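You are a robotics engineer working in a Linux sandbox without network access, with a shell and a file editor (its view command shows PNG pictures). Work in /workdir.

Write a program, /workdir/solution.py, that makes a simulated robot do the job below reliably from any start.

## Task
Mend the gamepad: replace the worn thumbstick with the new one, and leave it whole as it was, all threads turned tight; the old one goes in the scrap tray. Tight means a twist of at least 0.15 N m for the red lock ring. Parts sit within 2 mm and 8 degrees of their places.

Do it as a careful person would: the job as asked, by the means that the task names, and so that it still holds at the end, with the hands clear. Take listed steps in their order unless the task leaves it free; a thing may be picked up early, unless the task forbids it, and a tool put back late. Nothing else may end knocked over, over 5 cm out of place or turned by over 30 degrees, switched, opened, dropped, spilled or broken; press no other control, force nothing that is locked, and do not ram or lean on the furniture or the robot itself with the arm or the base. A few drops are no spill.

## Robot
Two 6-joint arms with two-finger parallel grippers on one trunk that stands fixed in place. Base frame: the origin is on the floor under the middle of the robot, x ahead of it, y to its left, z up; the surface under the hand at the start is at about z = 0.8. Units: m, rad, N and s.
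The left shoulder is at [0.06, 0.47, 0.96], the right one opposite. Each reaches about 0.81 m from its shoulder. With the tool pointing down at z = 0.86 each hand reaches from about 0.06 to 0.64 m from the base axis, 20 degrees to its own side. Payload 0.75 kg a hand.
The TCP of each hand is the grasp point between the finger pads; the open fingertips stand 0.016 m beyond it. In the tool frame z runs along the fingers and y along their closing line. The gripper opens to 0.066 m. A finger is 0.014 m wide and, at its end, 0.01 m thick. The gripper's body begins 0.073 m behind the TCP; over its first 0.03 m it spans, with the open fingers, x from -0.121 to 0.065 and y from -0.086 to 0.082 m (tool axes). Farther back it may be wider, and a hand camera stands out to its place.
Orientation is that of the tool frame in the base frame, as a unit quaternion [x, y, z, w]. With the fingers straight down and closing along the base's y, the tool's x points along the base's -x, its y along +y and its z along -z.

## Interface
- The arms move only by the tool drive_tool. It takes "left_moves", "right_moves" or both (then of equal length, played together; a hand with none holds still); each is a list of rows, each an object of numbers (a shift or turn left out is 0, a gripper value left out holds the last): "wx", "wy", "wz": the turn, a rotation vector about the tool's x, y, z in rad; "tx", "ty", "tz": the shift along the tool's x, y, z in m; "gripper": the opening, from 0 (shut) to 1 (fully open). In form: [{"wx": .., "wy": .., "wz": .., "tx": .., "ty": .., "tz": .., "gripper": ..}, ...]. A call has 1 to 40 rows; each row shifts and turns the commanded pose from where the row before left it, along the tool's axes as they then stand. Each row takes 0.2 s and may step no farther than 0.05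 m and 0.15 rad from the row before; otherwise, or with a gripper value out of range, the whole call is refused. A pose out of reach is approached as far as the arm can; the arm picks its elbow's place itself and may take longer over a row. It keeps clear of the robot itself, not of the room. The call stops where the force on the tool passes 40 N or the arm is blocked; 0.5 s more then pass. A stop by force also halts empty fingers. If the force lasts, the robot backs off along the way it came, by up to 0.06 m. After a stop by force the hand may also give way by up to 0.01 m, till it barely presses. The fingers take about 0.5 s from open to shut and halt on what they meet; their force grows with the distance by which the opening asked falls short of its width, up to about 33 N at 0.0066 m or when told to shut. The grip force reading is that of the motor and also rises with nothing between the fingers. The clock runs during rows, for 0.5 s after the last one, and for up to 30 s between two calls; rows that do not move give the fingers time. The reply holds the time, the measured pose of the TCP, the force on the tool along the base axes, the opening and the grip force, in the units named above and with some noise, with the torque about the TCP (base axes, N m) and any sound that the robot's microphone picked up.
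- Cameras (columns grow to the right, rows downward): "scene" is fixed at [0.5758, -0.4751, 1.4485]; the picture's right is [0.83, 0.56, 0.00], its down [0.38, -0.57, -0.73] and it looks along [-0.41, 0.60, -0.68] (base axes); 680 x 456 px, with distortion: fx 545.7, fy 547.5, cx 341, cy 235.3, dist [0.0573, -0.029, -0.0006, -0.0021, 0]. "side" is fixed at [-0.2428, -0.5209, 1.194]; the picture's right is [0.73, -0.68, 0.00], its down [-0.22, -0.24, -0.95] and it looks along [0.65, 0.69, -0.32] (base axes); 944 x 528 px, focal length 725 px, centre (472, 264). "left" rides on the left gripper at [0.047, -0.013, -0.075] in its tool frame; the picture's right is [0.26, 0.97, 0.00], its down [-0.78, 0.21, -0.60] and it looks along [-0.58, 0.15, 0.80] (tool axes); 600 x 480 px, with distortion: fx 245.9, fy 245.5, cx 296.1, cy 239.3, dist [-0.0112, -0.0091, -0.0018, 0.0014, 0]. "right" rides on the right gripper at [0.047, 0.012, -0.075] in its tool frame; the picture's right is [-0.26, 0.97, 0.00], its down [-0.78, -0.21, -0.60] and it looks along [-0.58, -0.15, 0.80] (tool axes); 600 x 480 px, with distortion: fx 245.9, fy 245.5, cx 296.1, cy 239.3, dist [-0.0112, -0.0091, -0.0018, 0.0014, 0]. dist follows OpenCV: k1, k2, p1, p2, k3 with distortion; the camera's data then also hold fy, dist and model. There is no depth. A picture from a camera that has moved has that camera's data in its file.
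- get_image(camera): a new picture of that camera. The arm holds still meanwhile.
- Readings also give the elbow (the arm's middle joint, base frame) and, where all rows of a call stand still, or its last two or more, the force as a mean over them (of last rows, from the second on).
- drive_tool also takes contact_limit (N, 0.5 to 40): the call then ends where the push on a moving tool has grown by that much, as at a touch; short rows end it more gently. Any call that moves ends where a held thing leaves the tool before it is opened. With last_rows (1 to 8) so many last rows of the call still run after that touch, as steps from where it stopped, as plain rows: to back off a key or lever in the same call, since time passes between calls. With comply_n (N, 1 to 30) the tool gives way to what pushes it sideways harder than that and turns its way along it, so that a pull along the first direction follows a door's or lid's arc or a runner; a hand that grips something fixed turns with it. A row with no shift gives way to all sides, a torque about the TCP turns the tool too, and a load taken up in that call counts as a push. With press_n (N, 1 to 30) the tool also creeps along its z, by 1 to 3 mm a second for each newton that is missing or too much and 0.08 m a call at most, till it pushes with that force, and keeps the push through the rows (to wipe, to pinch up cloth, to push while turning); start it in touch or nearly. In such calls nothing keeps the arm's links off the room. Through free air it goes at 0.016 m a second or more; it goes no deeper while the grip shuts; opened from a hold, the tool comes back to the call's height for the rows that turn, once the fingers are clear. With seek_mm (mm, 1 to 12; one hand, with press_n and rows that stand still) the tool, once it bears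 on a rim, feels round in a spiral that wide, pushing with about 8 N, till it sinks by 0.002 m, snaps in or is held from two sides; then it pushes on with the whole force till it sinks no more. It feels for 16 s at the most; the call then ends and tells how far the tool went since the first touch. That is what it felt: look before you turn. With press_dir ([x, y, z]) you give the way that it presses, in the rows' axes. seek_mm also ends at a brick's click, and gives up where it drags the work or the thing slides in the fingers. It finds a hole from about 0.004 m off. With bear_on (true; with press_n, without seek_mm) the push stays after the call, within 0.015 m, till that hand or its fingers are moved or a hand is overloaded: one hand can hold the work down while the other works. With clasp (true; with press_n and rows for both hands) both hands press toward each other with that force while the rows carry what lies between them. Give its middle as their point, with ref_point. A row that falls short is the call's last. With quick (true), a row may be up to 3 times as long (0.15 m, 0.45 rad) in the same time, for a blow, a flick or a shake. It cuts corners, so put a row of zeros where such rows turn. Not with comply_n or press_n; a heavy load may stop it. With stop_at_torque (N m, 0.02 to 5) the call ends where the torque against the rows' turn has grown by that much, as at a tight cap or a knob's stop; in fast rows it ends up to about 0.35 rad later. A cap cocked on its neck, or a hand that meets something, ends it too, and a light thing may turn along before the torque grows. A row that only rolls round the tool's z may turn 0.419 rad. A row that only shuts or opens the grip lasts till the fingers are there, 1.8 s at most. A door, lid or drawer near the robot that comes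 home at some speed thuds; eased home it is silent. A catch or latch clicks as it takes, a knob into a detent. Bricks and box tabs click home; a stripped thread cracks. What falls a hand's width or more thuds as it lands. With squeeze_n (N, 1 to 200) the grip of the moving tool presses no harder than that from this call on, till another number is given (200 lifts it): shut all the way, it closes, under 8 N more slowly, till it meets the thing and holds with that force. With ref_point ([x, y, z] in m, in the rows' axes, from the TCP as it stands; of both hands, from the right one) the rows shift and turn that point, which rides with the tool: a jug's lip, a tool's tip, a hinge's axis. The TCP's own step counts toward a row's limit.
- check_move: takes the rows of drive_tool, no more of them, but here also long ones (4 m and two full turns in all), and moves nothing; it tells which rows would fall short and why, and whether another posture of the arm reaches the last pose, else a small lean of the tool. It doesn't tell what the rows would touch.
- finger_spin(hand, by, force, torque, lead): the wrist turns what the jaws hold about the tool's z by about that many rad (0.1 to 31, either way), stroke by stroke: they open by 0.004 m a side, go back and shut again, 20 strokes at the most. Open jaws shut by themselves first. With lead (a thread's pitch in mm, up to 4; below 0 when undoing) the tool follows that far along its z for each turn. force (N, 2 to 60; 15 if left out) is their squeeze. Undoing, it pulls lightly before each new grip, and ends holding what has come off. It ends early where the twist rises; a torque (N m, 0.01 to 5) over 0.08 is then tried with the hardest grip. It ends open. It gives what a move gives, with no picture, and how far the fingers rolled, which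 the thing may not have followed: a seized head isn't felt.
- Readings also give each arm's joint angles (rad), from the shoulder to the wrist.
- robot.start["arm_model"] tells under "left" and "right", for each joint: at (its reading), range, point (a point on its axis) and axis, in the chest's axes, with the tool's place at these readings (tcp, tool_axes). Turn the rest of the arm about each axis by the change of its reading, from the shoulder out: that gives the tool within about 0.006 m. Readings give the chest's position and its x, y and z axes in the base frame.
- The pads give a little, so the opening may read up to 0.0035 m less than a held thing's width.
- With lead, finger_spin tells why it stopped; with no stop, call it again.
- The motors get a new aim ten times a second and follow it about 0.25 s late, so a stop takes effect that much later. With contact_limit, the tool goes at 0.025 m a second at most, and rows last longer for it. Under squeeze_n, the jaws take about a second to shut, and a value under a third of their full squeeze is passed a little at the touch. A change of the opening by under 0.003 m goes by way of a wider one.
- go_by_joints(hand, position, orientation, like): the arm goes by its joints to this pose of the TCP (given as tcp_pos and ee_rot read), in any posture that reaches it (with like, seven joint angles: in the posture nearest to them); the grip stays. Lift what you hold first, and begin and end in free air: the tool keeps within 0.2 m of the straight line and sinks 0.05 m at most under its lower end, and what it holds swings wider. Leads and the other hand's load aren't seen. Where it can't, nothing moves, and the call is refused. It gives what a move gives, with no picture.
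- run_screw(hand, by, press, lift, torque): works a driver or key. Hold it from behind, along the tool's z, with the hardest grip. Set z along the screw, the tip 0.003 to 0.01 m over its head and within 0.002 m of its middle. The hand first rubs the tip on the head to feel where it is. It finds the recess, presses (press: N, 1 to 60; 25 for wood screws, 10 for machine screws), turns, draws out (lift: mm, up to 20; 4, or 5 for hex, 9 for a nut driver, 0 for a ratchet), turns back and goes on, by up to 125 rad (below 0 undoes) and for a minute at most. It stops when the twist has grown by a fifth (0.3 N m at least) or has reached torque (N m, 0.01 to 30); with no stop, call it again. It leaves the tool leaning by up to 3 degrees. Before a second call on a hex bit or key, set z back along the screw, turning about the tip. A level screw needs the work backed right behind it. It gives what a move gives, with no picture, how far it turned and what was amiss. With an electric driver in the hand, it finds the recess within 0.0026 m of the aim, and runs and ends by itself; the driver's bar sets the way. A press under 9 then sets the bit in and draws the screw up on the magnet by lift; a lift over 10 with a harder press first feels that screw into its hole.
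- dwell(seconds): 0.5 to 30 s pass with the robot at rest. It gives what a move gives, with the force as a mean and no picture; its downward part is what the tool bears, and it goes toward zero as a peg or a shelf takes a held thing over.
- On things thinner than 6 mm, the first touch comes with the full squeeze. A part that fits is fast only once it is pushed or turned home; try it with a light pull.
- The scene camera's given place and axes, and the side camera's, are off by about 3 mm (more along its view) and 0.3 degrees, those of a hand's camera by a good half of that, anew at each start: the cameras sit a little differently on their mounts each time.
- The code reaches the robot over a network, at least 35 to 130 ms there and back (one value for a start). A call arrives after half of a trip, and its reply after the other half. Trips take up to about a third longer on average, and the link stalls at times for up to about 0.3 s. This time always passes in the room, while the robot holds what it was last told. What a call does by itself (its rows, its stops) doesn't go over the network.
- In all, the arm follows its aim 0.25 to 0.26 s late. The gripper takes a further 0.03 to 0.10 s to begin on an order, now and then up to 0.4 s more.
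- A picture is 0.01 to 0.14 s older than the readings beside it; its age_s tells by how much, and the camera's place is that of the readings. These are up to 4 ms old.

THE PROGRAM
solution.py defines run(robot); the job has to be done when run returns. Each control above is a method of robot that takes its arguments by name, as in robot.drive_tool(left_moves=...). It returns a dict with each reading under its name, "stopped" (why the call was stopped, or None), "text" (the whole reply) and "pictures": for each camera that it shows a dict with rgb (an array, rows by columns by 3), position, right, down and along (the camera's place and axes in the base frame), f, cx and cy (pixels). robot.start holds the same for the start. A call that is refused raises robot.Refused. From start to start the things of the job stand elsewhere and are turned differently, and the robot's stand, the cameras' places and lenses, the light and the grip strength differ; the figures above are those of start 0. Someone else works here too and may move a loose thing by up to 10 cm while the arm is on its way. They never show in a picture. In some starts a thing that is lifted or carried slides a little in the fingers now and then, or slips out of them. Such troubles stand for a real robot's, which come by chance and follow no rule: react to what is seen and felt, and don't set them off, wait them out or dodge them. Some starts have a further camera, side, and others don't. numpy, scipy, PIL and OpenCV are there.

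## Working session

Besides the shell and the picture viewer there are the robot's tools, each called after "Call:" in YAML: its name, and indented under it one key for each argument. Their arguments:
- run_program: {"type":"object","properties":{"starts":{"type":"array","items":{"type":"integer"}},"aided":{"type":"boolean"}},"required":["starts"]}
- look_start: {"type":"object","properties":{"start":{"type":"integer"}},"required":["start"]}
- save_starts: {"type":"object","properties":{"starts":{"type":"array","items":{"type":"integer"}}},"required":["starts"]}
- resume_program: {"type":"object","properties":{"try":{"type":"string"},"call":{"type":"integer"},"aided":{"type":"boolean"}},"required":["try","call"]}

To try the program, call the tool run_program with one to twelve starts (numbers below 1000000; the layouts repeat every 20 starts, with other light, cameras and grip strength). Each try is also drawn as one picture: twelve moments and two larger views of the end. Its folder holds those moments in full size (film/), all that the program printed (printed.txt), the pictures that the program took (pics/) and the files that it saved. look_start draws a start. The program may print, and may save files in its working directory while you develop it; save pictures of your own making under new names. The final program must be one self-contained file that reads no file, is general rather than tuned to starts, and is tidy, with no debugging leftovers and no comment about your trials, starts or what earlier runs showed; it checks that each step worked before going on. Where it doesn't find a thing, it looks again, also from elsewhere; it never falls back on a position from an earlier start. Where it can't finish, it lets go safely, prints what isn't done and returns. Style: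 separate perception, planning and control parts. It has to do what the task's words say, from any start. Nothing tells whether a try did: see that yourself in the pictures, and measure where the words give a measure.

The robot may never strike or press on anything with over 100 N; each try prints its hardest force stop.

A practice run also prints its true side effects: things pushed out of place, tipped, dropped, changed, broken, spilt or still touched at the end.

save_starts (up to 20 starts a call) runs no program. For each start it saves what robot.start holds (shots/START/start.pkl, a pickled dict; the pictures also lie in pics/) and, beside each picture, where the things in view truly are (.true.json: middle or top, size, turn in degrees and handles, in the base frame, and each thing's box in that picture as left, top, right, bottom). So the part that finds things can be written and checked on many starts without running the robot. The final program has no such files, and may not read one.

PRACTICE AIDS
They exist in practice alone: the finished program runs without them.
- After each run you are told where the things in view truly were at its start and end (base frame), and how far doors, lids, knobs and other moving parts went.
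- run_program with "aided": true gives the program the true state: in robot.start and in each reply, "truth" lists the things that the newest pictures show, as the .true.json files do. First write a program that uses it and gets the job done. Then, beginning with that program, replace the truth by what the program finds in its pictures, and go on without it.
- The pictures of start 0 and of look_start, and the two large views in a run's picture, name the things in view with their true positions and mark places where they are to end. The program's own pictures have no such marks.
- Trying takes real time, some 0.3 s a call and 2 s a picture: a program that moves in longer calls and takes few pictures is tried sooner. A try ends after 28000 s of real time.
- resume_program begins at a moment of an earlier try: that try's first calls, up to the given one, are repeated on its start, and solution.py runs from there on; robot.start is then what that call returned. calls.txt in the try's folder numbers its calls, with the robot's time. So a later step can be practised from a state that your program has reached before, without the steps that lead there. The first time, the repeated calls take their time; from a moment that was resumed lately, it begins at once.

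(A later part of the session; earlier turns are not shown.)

Call:
run_program:
  starts: [0]
  aided: true

```text
start 0: the program ran to its end; ended at 53 s after 45 calls; force stops 0; side effects: none; picture: runs/002_start0/film.png
truly, at the start (base frame, m): new thumbstick middle [0.384, 0.216, 0.82], turned 3.0 degrees; red lock ring middle [0.363, 0.121, 0.835], turned -90.0 degrees; black oval cover middle [0.363, 0.095, 0.837], turned -90.0 degrees; worn thumbstick middle [0.363, 0.121, 0.836], turned -90.0 degrees; pad scrap top [0.332, -0.153, 0.804], turned -90.0 degrees; spare part block middle [0.325, -0.057, 0.806], turned -90.0 degrees; scrap tray middle [0.332, -0.153, 0.811], turned -90.0 degrees; white gamepad middle [0.367, 0.095, 0.826], turned -90.0 degrees; repair card middle [0.444, -0.117, 0.85], turned -97.0 degrees; white trackball middle [0.47, 0.285, 0.818], turned -114.0 degrees; blue parts tray middle [0.47, 0.285, 0.808], turned -114.0 degrees; kitchen scale tare button middle [0.564, 0.335, 0.819], slid to -0.0 (shut 0.0, open 0.002); grey resin ball cup middle [0.67, 0.22, 0.806], turned -90.0 degrees; steel parts dish middle [0.6, -0.13, 0.821], turned -90.0 degrees; kitchen scale middle [0.65, 0.39, 0.809], turned -90.0 degrees; cell tester key middle [0.688, 0.092, 0.818], slid to -0.0 (shut 0.0, open 0.002)
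truly, at the end (base frame, m): new thumbstick middle [0.384, 0.216, 0.82], turned 3.0 degrees; red lock ring middle [0.363, 0.121, 0.835], turned -90.0 degrees; black oval cover middle [0.363, 0.095, 0.837], turned -90.0 degrees; worn thumbstick middle [0.363, 0.121, 0.836], turned -90.0 degrees; pad scrap top [0.332, -0.153, 0.804], turned -90.0 degrees; white trackball middle [0.47, 0.285, 0.818], turned -114.0 degrees; blue parts tray middle [0.47, 0.285, 0.808], turned -114.0 degrees; white gamepad middle [0.367, 0.095, 0.826], turned -90.0 degrees; kitchen scale tare button middle [0.564, 0.335, 0.819], slid to -0.0 (shut 0.0, open 0.002); scrap tray middle [0.332, -0.153, 0.811], turned -90.0 degrees; repair card middle [0.444, -0.117, 0.85], turned -97.0 degrees; spare part block middle [0.325, -0.057, 0.806], turned -90.0 degrees; kitchen scale middle [0.65, 0.39, 0.809], turned -90.0 degrees; grey resin ball cup middle [0.67, 0.22, 0.806], turned -90.0 degrees; cell tester key middle [0.688, 0.092, 0.818], slid to -0.0 (shut 0.0, open 0.002); sprung contact middle [0.719, 0.145, 0.824], slid to -0.0 (shut 0.0, open 0.005)
truly, parts that move: kitchen scale tare button slides from 0 (shut) to 2 (open) mm: -0 at the start, -0 to -0 on the way, -0 at the end; cell tester key slides from 0 (shut) to 2 (open) mm: -0 at the start, -0 to -0 on the way, -0 at the end; sprung contact slides from 0 (shut) to 5 (open) mm: -0 at the start, -0 to -0 on the way, -0 at the end
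[-1.4, 1.9, 0.2]
step 1 [0.3925, 0.0952, 0.9781] [0.0, 1.0, 0.002, 0.001] [3.3, -2.4, 1.8]
step 1 [0.3912, 0.0953, 0.9766] [0.0, 1.0, 0.003, -0.001] [3.9, -4.1, 1.6]
step 1 [0.3904, 0.0959, 0.9742] [0.0, 1.0, 0.005, -0.003] [5.5, -6.3, 1.9]
step -1 [0.3902, 0.0958, 0.9742] [0.0, 1.0, 0.005, -0.003] [4.7, -3.4, 0.4]
step -1 [0.3902, 0.0958, 0.9742] [0.0, 1.0, 0.005, -0.003] [-1.6, 2.0, -2.1]
step -1 [0.3907, 0.0955, 0.9756] [0.0, 1.0, 0.004, -0.002] [-5.4, 6.1, -1.7]
step -1 [0.3911, 0.095, 0.9769] [0.0, 1.0, 0.004, -0.001] [-5.8, 7.0, -3.7]
step -1 [0.3917, 0.0945, 0.9783] [0.001, 1.0, 0.002, 0.0] [-7.4, 7.5, -2.7]
step -1 [0.3918, 0.0945, 0.9783] [0.001, 1.0, 0.002, 0.0] [-8.2, 7.2, -3.1]
step -1 [0.3933, 0.0948, 0.9776] [0.0, 1.0, 0.002, 0.0] [-7.8, 8.4, -2.0]
step -1 [0.3938, 0.0945, 0.9779] [0.001, 1.0, 0.002, 0.0] [-7.4, 7.8, -1.8]
go [0.393 0.095 0.917] err mm [ 2.  -0.8  4.3] deg [-0.2292 -0.4584  0.1146] None [-0.3, -2.0, 2.8] t 20.4 [] 0.95
pic 1 left 1.11 None
go [0.363 0.095 0.897] err mm [  0.9   1.4 -13. ] deg [1.0313 0.8021 0.1146] None [8.2, -9.8, -0.9] t 21.8 [] 0.81
pic 2 left 1.0 None
go [0.363 0.095 0.897] err mm [-0.4  1.4 -0.2] deg [-0.081   0.081  -0.1621] None [5.4, -6.0, -1.5] t 25.9 [] 2.31
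pic 3 left 1.4 None
go [0.363 0.095 0.897] err mm [-1.1  1.   1. ] deg [-0.1621  0.      0.6483] None [4.1, -5.5, -1.3] t 33.1 [] 4.0
pic 4 left 1.54 None
pic 5 side 1.01 None
pic 6 scene 0.91 None
go [0.384 0.216 0.89 ] err mm [ 1.5 -2.3  0.3] deg [-0.4862  0.1621 -0.3242] None [7.7, -6.4, -2.1] t 35.5 [] 1.32
pic 7 left 1.07 None
go [0.354 0.216 0.89 ] err mm [0.4 0.9 0.6] deg [ 0.2292  0.1146 -0.1146] None [6.4, -5.3, -1.8] t 39.5 [] 2.55
pic 8 left 1.45 None
go [0.324 0.216 0.89 ] err mm [ 0.1 -1.4  0.8] deg [ 0.     -0.2292 -0.1146] None [5.9, -5.3, -1.3] t 40.7 [] 0.73
pic 9 left 0.96 None
go [0.384 0.266 0.89 ] err mm [-4.4  1.4  3.8] deg [-0.5669 -0.4049  0.4049] None [-6.0, 2.6, 0.6] t 44.6 [] 2.54
pic 10 left 1.55 None
go [0.384 0.266 0.89 ] err mm [-1.3  0.2 -1.3] deg [-0.3242 -0.1621 -0.    ] None [-5.1, 3.4, 0.3] t 46.1 [] 0.95
pic 11 left 1.01 None
go [0.384 0.266 0.89 ] err mm [ 1.7 -0.6  1.6] deg [ 0.1621 -0.     -0.4862] None [-6.5, 3.8, 0.3] t 47.6 [] 0.94
pic 12 left 0.93 None
go [0.384 0.266 0.89 ] err mm [ 2.1 -0.8  1.6] deg [-0.1621 -0.      0.1621] None [-1.1, 1.2, 1.4] t 49.0 [] 0.94
pic 13 left 1.02 None
go [0.384 0.266 0.99 ] err mm [  0.3   0.5 -10.5] deg [ 0.9167  1.0313 -0.4583] None [1.2, -0.6, -4.7] t 53.0 [] 2.98
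```

```bash
cd /workdir; ls -R runs | head -90; head -c 6000 runs/002_start0/printed.txt; head -c 1500 runs/002_start0/calls.txt
```

```text
runs:
002_start0

runs/002_start0:
calls.txt
film
film.png
log.pkl
pics
printed.txt
solution.py

runs/002_start0/film:
00_0s.png
01_6s.png
02_12s.png
03_17s.png
04_26s.png
05_33s.png
06_33s.png
07_34s.png
08_40s.png
09_45s.png
10_53s.png
11_53s.png

runs/002_start0/pics:
000_left.json
000_left.png
000_right.json
000_right.png
000_scene.json
000_scene.png
000_side.json
000_side.png
003_left.json
003_left.png
025_left.json
025_left.png
027_left.json
027_left.png
030_left.json
030_left.png
033_left.json
033_left.png
034_side.json
034_side.png
035_scene.json
035_scene.png
037_left.json
037_left.png
040_left.json
040_left.png
042_left.json
042_left.png
045_left.json
045_left.png
047_left.json
047_left.png
049_left.json
049_left.png
051_left.json
051_left.png
/workdir/runs/002_start0 ['.link', 'solution.py', 'printed.txt', 'pics'] True ['Refused', 'start']
dict_keys(['stopped', 'text', 't', 'left_tcp_pos', 'left_ee_rot', 'left_ft_force', 'left_torque', 'left_opening', 'left_finger_force', 'left_joint angles', 'left_elbow', 'right_tcp_pos', 'right_ee_rot', 'right_ft_force', 'right_torque', 'right_opening', 'right_finger_force', 'right_joint angles', 'right_elbow', 'chest position', 'chest axes', 'truth', 'pictures', 'arm_model'])
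go [ 0.28 -0.25  1.05] err mm [ 1.3  0.3 -2. ] deg [-0.1146  0.4584 -0.1146] None [5.2, 4.8, 2.5] t 2.5 [] 1.59
t: 2.5
left_tcp_pos: [0.3571, 0.2174, 1.0646]
left_ee_rot: [0.002, 1.0, 0.005, -0.005]
left_ft_force: [1.3, -0.2, 0.3]
left_torque: [-0.08, 0.07, 0.02]
left_opening: 0.0663
left_finger_force: 0.1
left_joint angles: [0.705, 0.113, 0.0, 1.414, -0.002, 1.63, 0.702]
left_elbow: [0.1302, 0.4093, 1.2522]
right_tcp_pos: [0.2813, -0.2497, 1.048]
right_ee_rot: [0.001, 1.0, -0.001, -0.004]
right_ft_force: [5.2, 4.8, 2.5]
right_torque: [-0.2, 0.11, -0.05]
right_opening: 0.0661
right_finger_force: 0.1
right_joint angles: [0.78, -0.148, 0.0, 1.778, 0.005, 1.52, 0.782]
right_elbow: [0.0699, -0.4596, 1.2656]
right joints allow a turn about the tool's z of: [2.269, -3.84]
chest position: [-0.0001, -0.0001, 0.9601]
chest axes: [[1.0, 0.0, 0.0], [0.0, 1.0, 0.0], [0.0, 0.0, 1.0]]
go [0.393 0.095 0.977] err mm [-0.3  2.8  0.9] deg [ 0.2292 -0.1146  0.    ] None [-6.6, 7.4, -1.9] t 4.8 [] 1.37
pic 0 left 1.34 None
taken dict_keys(['stopped', 'text', 'taken', 'truth', 'pictures'])
zero [0.3938, 0.0967, 0.9786] [0.0, 1.0, 0.002, 0.001] [-7.4, 7.8, -2.7]
zero [0.3939, 0.0966, 0.9786] [0.0, 1.0, 0.002, 0.001] [-7.3, 7.7, -2.0]
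zero [0.3939, 0.0966, 0.9786] [0.0, 1.0, 0.002, 0.001] [-6.6, 6.9, -1.9]
step 1 [0.394, 0.0965, 0.9786] [0.0, 1.0, 0.002, 0.001] [-2.6, 2.6, 0.3]
step 1 [0.3939, 0.0964, 0.9786] [0.0, 1.0, 0.002, 0.001] [-2.3, 2.0, 0.2]
step 1 [0.3926, 0.0953, 0.9784] [0.0, 1.0, 0.002, 0.001] [-1.4, 1.9, 0.2]
step 1 [0.3925, 0.0952, 0.9781] [0.0, 1.0, 0.002, 0.001] [3.3, -2.4, 1.8]
step 1 [0.3912, 0.0953, 0.9766] [0.0, 1.0, 0.003, -0.001] [3.9, -4.1, 1.6]
step 1 [0.3904, 0.0959, 0.9742] [0.0, 1.0, 0.005, -0.003] [5.5, -6.3, 1.9]
step -1 [0.3902, 0.0958, 0.9742] [0.0, 1.0, 0.005, -0.003] [4.7, -3.4, 0.4]
step -1 [0.3902, 0.0958, 0.9742] [0.0, 1.0, 0.005, -0.003] [-1.6, 2.0, -2.1]
step -1 [0.3907, 0.0955, 0.9756] [0.0, 1.0, 0.004, -0.002] [-5.4, 6.1, -1.7]
step -1 [0.3911, 0.095, 0.9769] [0.0, 1.0, 0.004, -0.001] [-5.8, 7.0, -3.7]
step -1 [0.3917, 0.0945, 0.9783] [0.001, 1.0, 0.002, 0.0] [-7.4, 7.5, -2.7]
step -1 [0.3918, 0.0945, 0.9783] [0.001, 1.0, 0.002, 0.0] [-8.2, 7.2, -3.1]
step -1 [0.3933, 0.0948, 0.9776] [0.0, 1.0, 0.002, 0.0] [-7.8, 8.4, -2.0]
step -1 [0.3938, 0.0945, 0.9779] [0.001, 1.0, 0.002, 0.0] [-7.4, 7.8, -1.8]
go [0.393 0.095 0.917] err mm [ 2.  -0.8  4.3] deg [-0.2292 -0.4584  0.1146] None [-0.3, -2.0, 2.8] t 20.4 [] 0.95
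pic 1 left 1.11 None
go [0.363 0.095 0.897] err mm [  0.9   1.4 -13. ] deg [1.0313 0.8021 0.1146] None [8.2, -9.8, -0.9] t 21.8 [] 0.81
pic 2 left 1.0 None
go [0.363 0.095 0.897] err mm [-0.4  1.4 -0.2] deg [-0.081   0.081  -0.1621] None [5.4, -6.0, -1.5] t 25.9 [] 2.31
pic 3 left 1.4 None
go [0.363 0.095 0.897] err mm [-1.1  1.   1. ] deg [-0.1621  0.      0.6483] None [4.1, -5.5, -1.3] t 33.1 [] 4.0
pic 4 left 1.54 None
pic 5 side 1.01 None
pic 6 scene 0.91 None
go [0.384 0.216 0.89 ] err mm [ 1.5 -2.3  0.3] deg [-0.4862  0.1621 -0.3242] None [7.7, -6.4, -2.1] t 35.5 [] 1.32
pic 7 left 1.07 None
go [0.354 0.216 0.89 ] err mm [0.4 0.9 0.6] deg [ 0.2292  0.1146 -0.1146] None [6.4, -5.3, -1.8] t 39.5 [] 2.55
pic 8 left 1.45 None
go [0.324 0.216 0.89 ] err mm [ 0.1 -1.4  0.8] deg [ 0.     -0.2292 -0.1146] None [5.9, -5.3, -1.3] t 40.7 [] 0.73
pic 9 left 0.96 None
go [0.384 0.266 0.89 ] err mm [-4.4  1.4  3.8] deg [-0.5669 -0.4049  0.4049] None [-6.0, 2.6, 0.6] t 44.6 [] 2.54
pic 10 left 1.55 None
go [0.384 0.266 0.89 ] err mm [-1.3  0.2 -1.3] deg [-0.3242 -0.1621 -0.    ] None [-5.1, 3.4, 0.3] t 46.1 [] 0.95
pic 11 left 1.01 None
go [0.384 0.266 0.89 ] err mm [ 1.7 -0.6  1.6] deg [ 0.1621 -0.     -0.4862] None [-6.5, 3.8, 0.3] t 47.6 [] 0.94
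pic 12 left 0.93 None
go [0.384 0.266 0.89 ] err mm [ 2.1 -0.8  1.6] deg [-0.1621 -0.      0.1621] None [-1.1, 1.2, 1.4] t 49.0 [] 0.94
pic 13 left 1.02 None
go [0.384 0.266 0.99 ] err mm [  0.3   0.5 -10.5] deg [ 0.9167  1.0313 -0.4583] None [1.2, -0.6, -4.7] t 53.0 [] 2.98
1 2.5 s drive_tool
2 4.8 s drive_tool
3 4.9 s get_image
4 5.7 s drive_tool
5 6.5 s drive_tool
6 7.4 s drive_tool
7 8.2 s drive_tool
8 9.1 s drive_tool
9 9.9 s drive_tool
10 10.7 s drive_tool
11 11.5 s drive_tool
12 12.4 s drive_tool
13 13.2 s drive_tool
14 14.0 s drive_tool
15 14.8 s drive_tool
16 15.7 s drive_tool
17 16.5 s drive_tool
18 17.3 s drive_tool
19 18.1 s drive_tool
20 19.0 s drive_tool
21 20.4 s drive_tool
22 20.6 s get_image
23 21.8 s drive_tool
24 21.9 s get_image
25 25.9 s drive_tool
26 26.1 s get_image
27 33.1 s drive_tool
28 33.2 s get_image
29 33.4 s get_image
30 33.5 s get_image
31 35.5 s drive_tool
32 35.7 s get_image
33 39.5 s drive_tool
34 39.6 s get_image
35 40.7 s drive_tool
36 40.8 s get_image
37 44.6 s drive_tool
38 44.8 s get_image
39 46.1 s drive_tool
40 46.2 s get_image
41 47.6 s drive_tool
42 47.7 s get_image
43 49.0 s drive_tool
44 49.2 s get_image
45 53.0 s drive_tool
```

View /workdir/runs/002_start0/film.png

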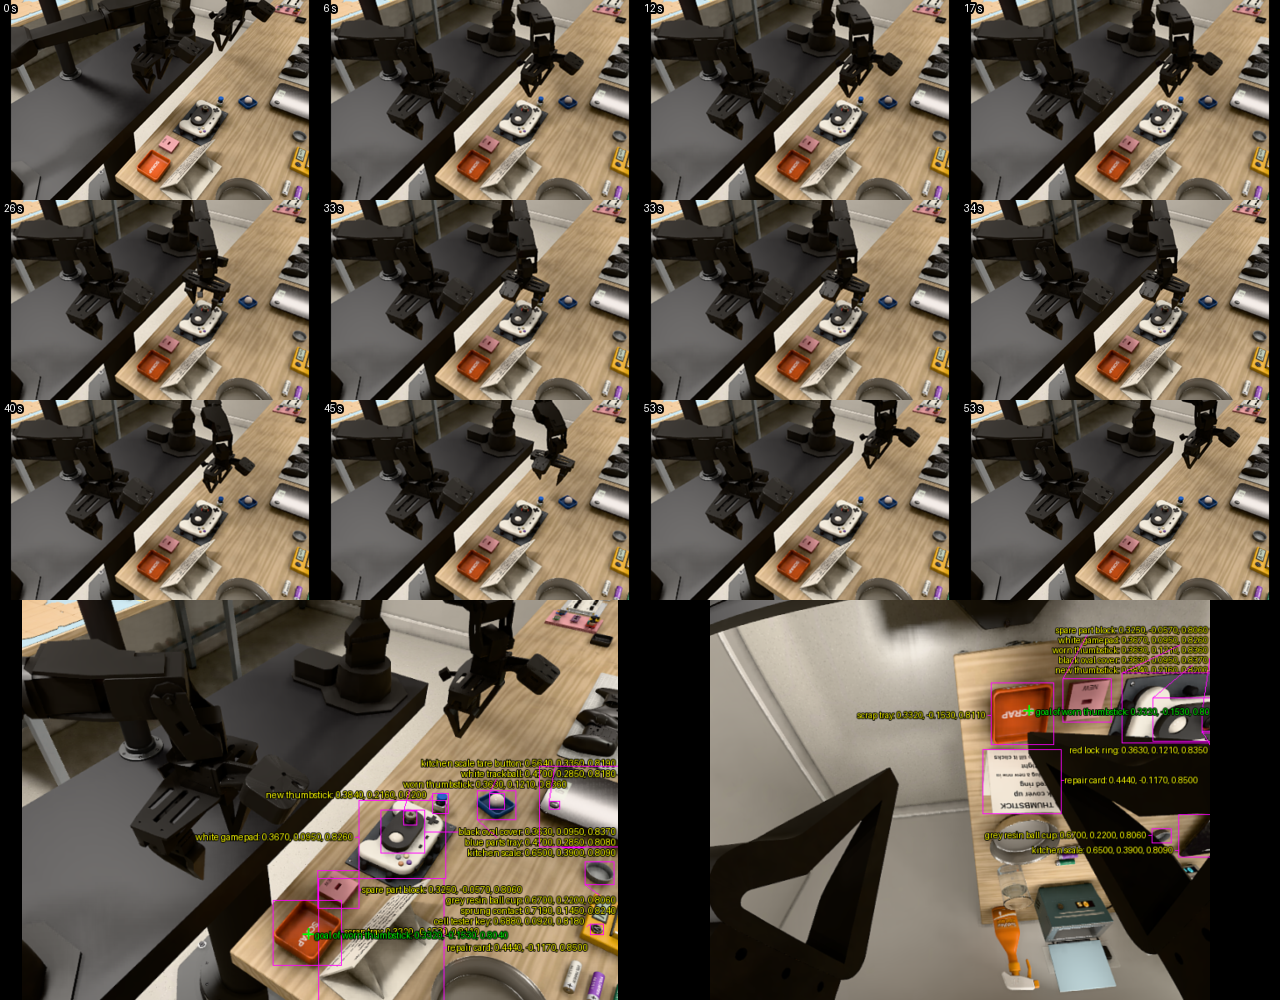

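```bash
cd /workdir; cat > dev/mont.py <<'EOF'
import sys,cv2,numpy as np,glob,os
def mont(files,out,cols=3,scale=1.0,crop=None,labels=None):
    ims=[]
    for i,f in enumerate(files):
        im=cv2.imread(f) if isinstance(f,str) else f
        if crop: im=im[crop[1]:crop[3],crop[0]:crop[2]]
        if ims: im=cv2.resize(im,(ims[0].shape[1],ims[0].shape[0]),interpolation=cv2.INTER_CUBIC)
        else: im=cv2.resize(im,None,fx=scale,fy=scale,interpolation=cv2.INTER_CUBIC if scale>1 else cv2.INTER_AREA)
        lab=labels[i] if labels else (os.path.basename(f) if isinstance(f,str) else str(i))
        im=np.ascontiguousarray(im); cv2.putText(im,lab,(5,16),0,0.5,(0,255,255),1); ims.append(im)
    while len(ims)%cols: ims.append(np.zeros_like(ims[0]))
    cv2.imwrite(out,np.vstack([np.hstack(ims[r:r+cols]) for r in range(0,len(ims),cols)]))
if __name__=='__main__':
    mont(sys.argv[4:],sys.argv[1],int(sys.argv[2]),float(sys.argv[3]))
EOF
python3 dev/mont.py pics/a.png 3 1 runs/002_start0/pics/0{03,25,27,30,33,37,40,42,45,47,49,51}_left.png; ls runs/002_start0/pics | tail -8
```

```text
045_left.json
045_left.png
047_left.json
047_left.png
049_left.json
049_left.png
051_left.json
051_left.png
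```

View /workdir/pics/a.png

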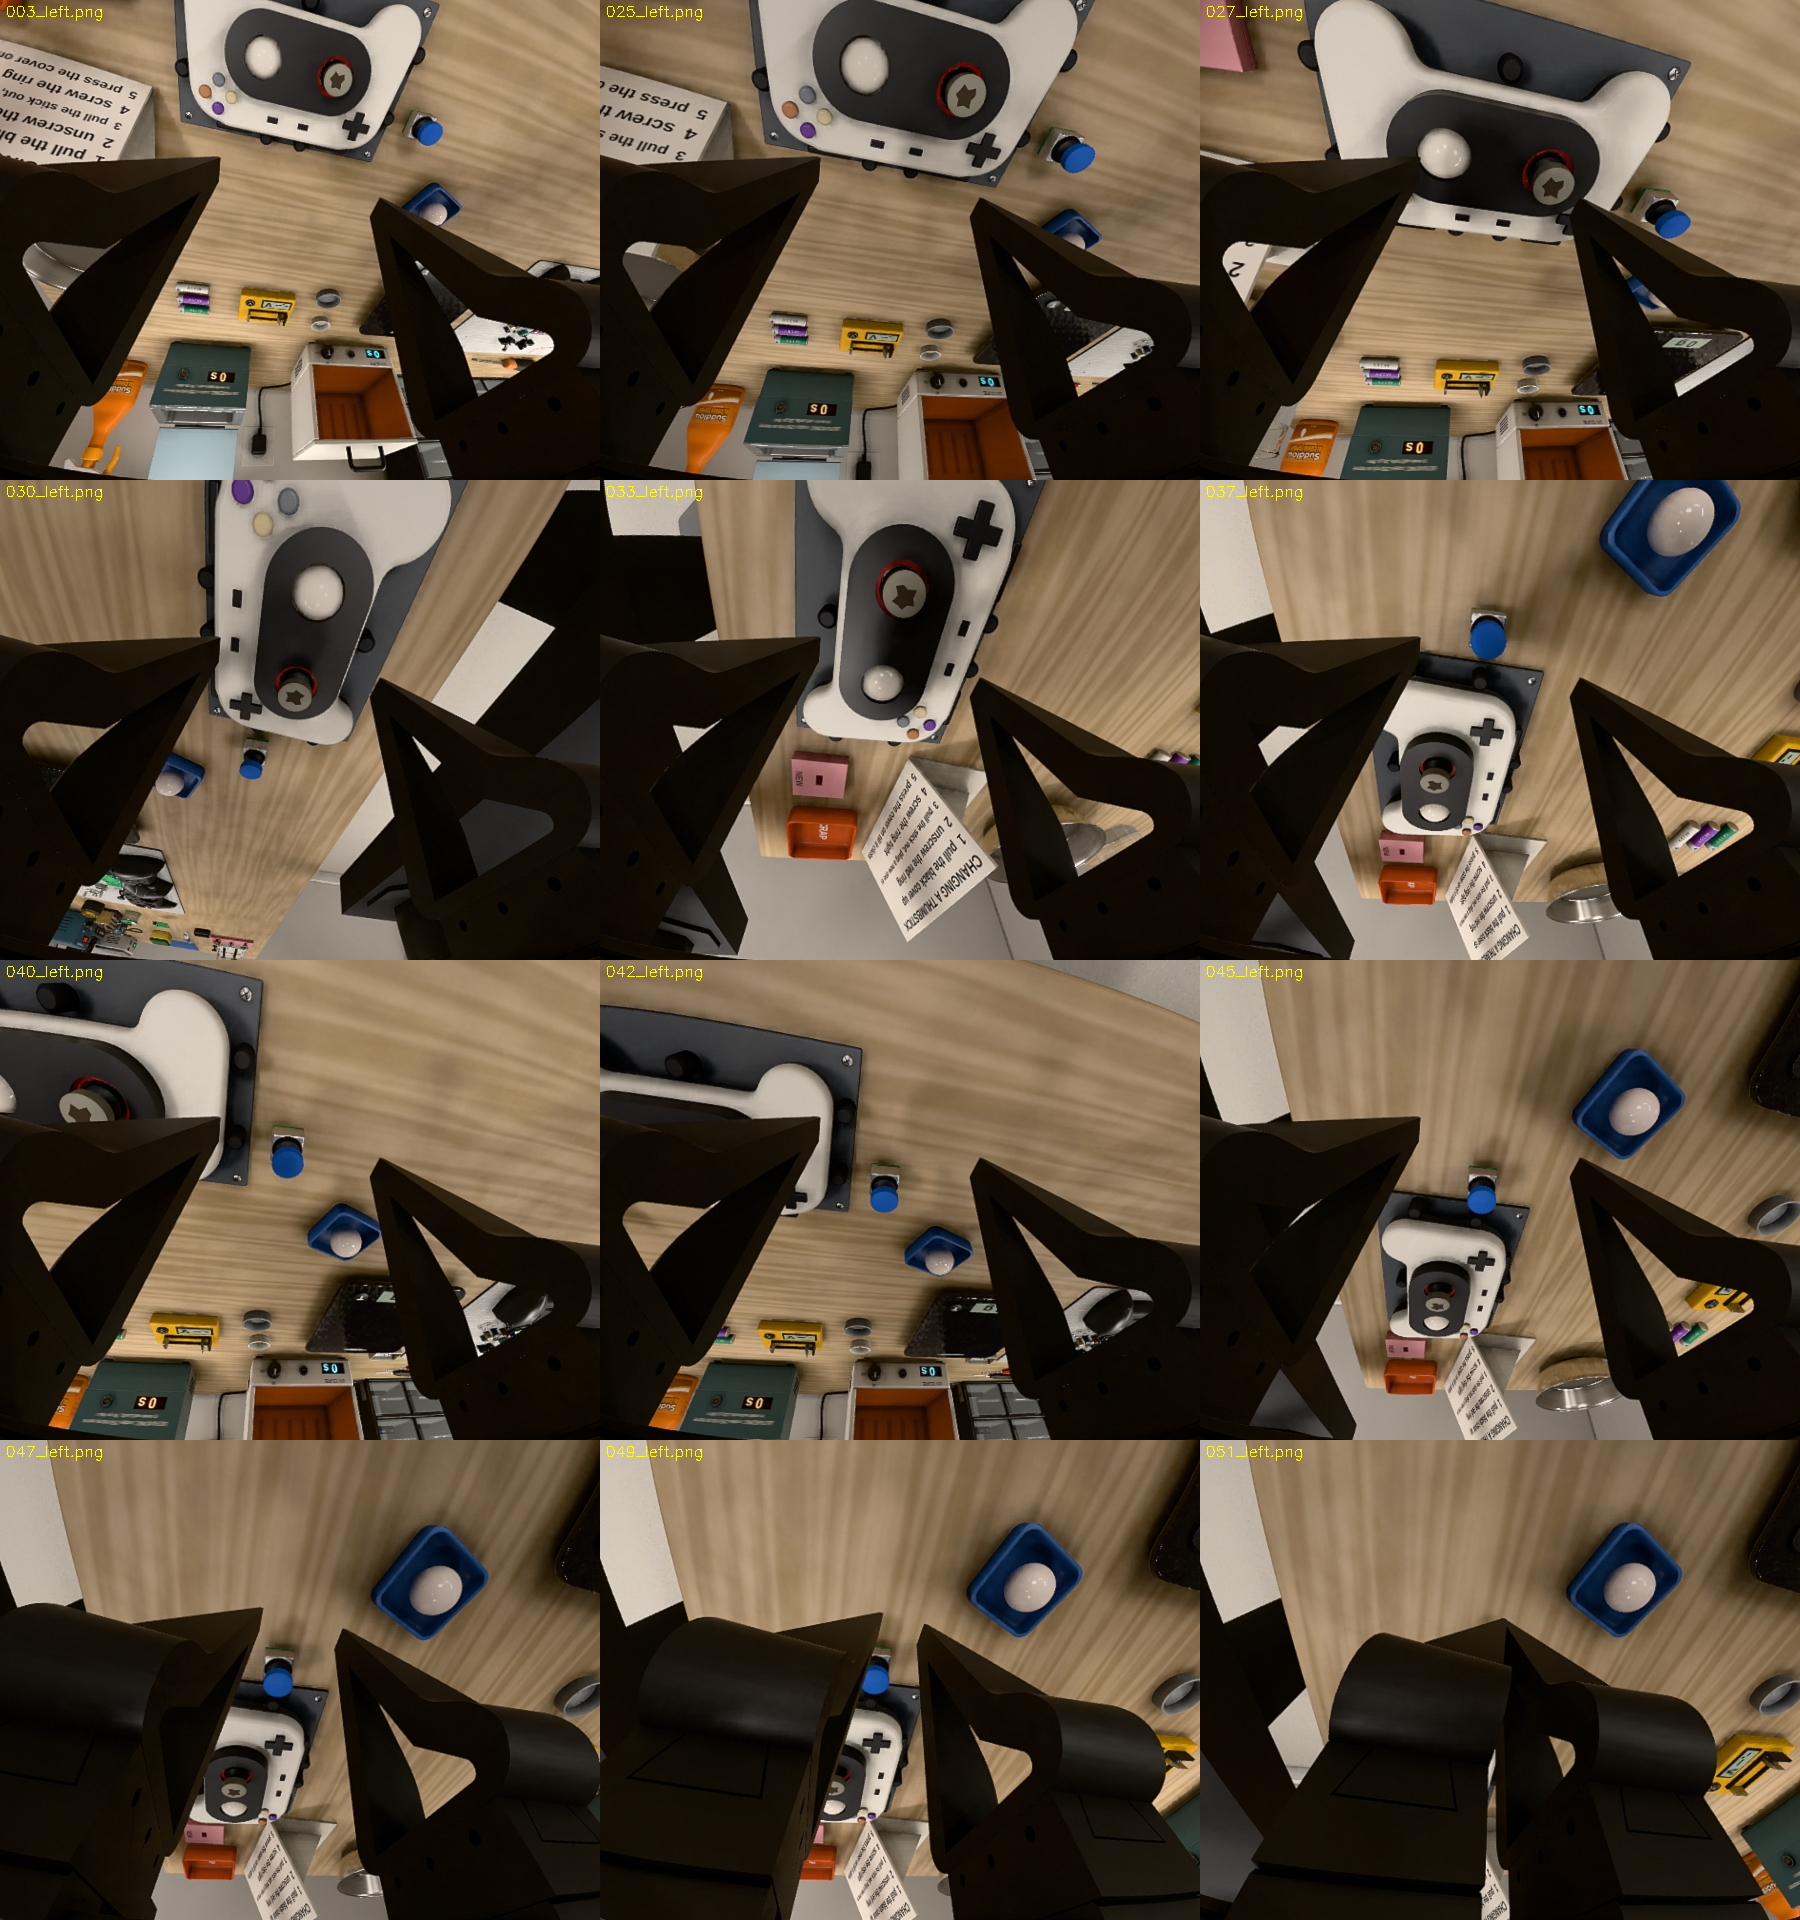

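```bash
cd /workdir; cat > dev/cam.py <<'EOF'
import numpy as np, cv2, json, pickle, glob, os
from scipy.spatial.transform import Rotation as Rot
np.set_printoptions(precision=4, suppress=True, linewidth=170)
class Cam:
    def __init__(s,d,rgb=None):
        s.rgb=d['rgb'] if rgb is None else rgb
        s.K=np.array([[d['f'],0,d['cx']],[0,d.get('fy',d['f']),d['cy']],[0,0,1.]])
        s.D=np.array(d.get('dist',np.zeros(5)),float)
        s.T=np.eye(4); s.T[:3,:3]=Rot.from_matrix(np.array([d['right'],d['down'],d['along']]).T).as_matrix(); s.T[:3,3]=d['position']
    def proj(s,P,T=None):
        T=s.T if T is None else T
        Q=(np.asarray(P,float)-T[:3,3])@T[:3,:3]
        x=Q[...,0]/Q[...,2]; y=Q[...,1]/Q[...,2]; r=x*x+y*y; k1,k2,p1,p2,k3=s.D
        g=1+r*(k1+r*(k2+r*k3))
        return np.stack([s.K[0,0]*(x*g+2*p1*x*y+p2*(r+2*x*x))+s.K[0,2], s.K[1,1]*(y*g+p1*(r+2*y*y)+2*p2*x*y)+s.K[1,2]],-1)
    def ray(s,uv,T=None):
        T=s.T if T is None else T
        n=cv2.undistortPoints(np.asarray(uv,float).reshape(-1,1,2),s.K,s.D).reshape(-1,2)
        return np.c_[n,np.ones(len(n))]@T[:3,:3].T
    def plane(s,uv,z,T=None):
        T=s.T if T is None else T
        r=s.ray(uv,T); return T[:3,3]+r*((z-T[2,3])/r[:,2])[:,None]
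    def ortho(s,c,z,half=(0.08,0.11),res=0.0002,T=None):
        xs=np.arange(half[0],-half[0],-res); ys=np.arange(half[1],-half[1],-res)
        X,Y=np.meshgrid(xs+c[0],ys+c[1],indexing='ij')
        uv=s.proj(np.stack([X,Y,np.full_like(X,z)],-1),T).astype(np.float32)
        return cv2.remap(s.rgb,uv[...,0],uv[...,1],cv2.INTER_CUBIC)
def load(f):
    return Cam(json.load(open(f[:-4]+'.json')),cv2.imread(f)[...,::-1].copy())
def truth(i):
    d={}
    for f in glob.glob(f'/workdir/shots/{i}/pics/*.true.json'):
        for t in json.load(open(f))['things']: d[t['name']]=t
    return d
def save(f,rgb): cv2.imwrite(f,np.ascontiguousarray(rgb[...,::-1]))
def grid(im,half,res,step=0.01):
    im=im.copy()
    for x in np.arange(-half[0],half[0]+1e-9,step):
        r=int(round((half[0]-x)/res)); cv2.line(im,(0,r),(im.shape[1],r),(0,255,0),1); cv2.putText(im,f'{x*1e3:.0f}',(2,r-2),0,0.4,(255,255,0),1)
    for y in np.arange(-half[1],half[1]+1e-9,step):
        c=int(round((half[1]-y)/res)); cv2.line(im,(c,0),(c,im.shape[0]),(0,255,0),1); cv2.putText(im,f'{y*1e3:.0f}',(c+2,12),0,0.4,(255,255,0),1)
    return im
EOF
python3 -c "
import sys; sys.path.insert(0,'dev')
from cam import *
out=[]
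for z in [0.8315,0.805]:
  acc=[]
  for i in range(20):
    c=truth(i)['black oval cover']['centre']
    for n in ['scene']:
        C=load(f'shots/{i}/pics/000_{n}.png')
        o=C.ortho(c,z,res=0.0002).astype(np.float32); acc.append(o/o.mean())
  m=np.median(acc,0); m=np.clip(m*110,0,255).astype(np.uint8)
  out.append(cv2.addWeighted(m,0.75,grid(m,(0.08,0.11),0.0002),0.25,0))
save('pics/a.png',np.vstack(out))
"
```

```text
(no output)
```

View /workdir/pics/a.png

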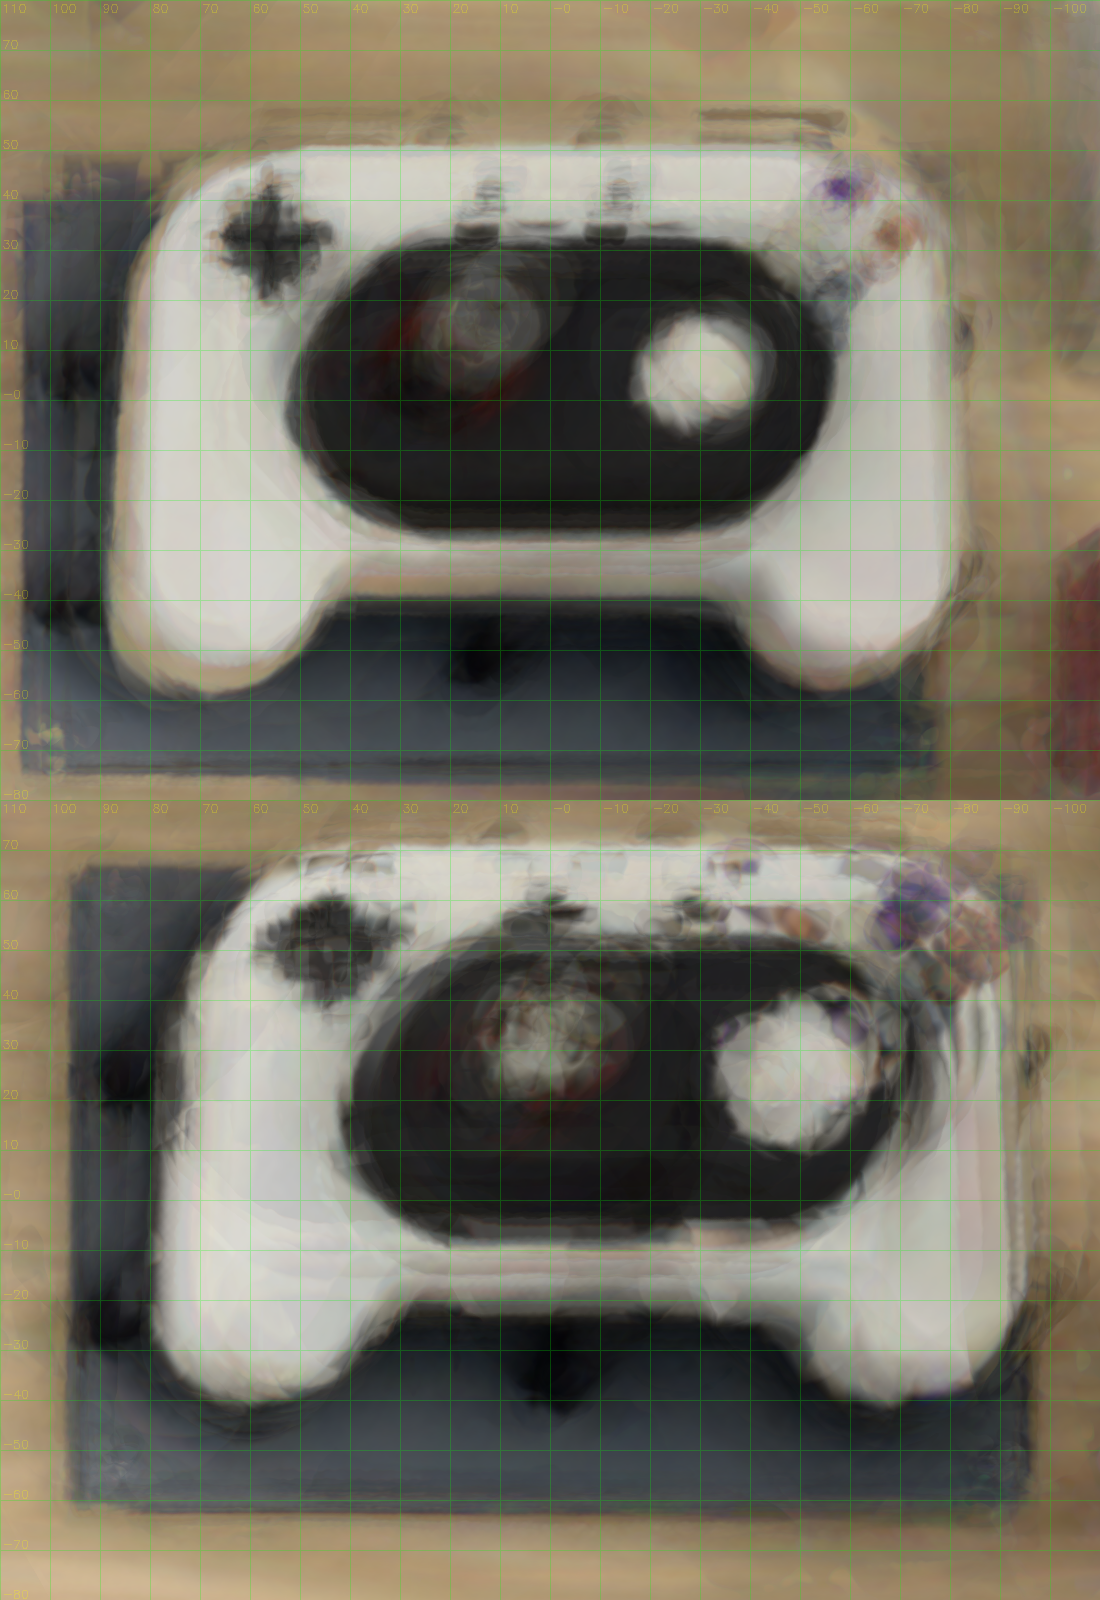

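```bash
cd /workdir; python3 -c "
import cv2,numpy as np
a=cv2.imread('runs/002_start0/pics/025_left.png')[0:200,140:510]
b=cv2.imread('runs/002_start0/pics/027_left.png')[0:250,100:500]
c=cv2.imread('runs/002_start0/pics/033_left.png')[0:280,180:450]
g=lambda im:(255*(im/255.)**0.7).astype(np.uint8)
cv2.imwrite('pics/a.png',np.vstack([cv2.resize(g(a),(1600,int(200*1600/370)),interpolation=cv2.INTER_CUBIC),cv2.resize(g(b),None,fx=4,fy=4,interpolation=cv2.INTER_CUBIC)]))
"
```

```text
(no output)
```

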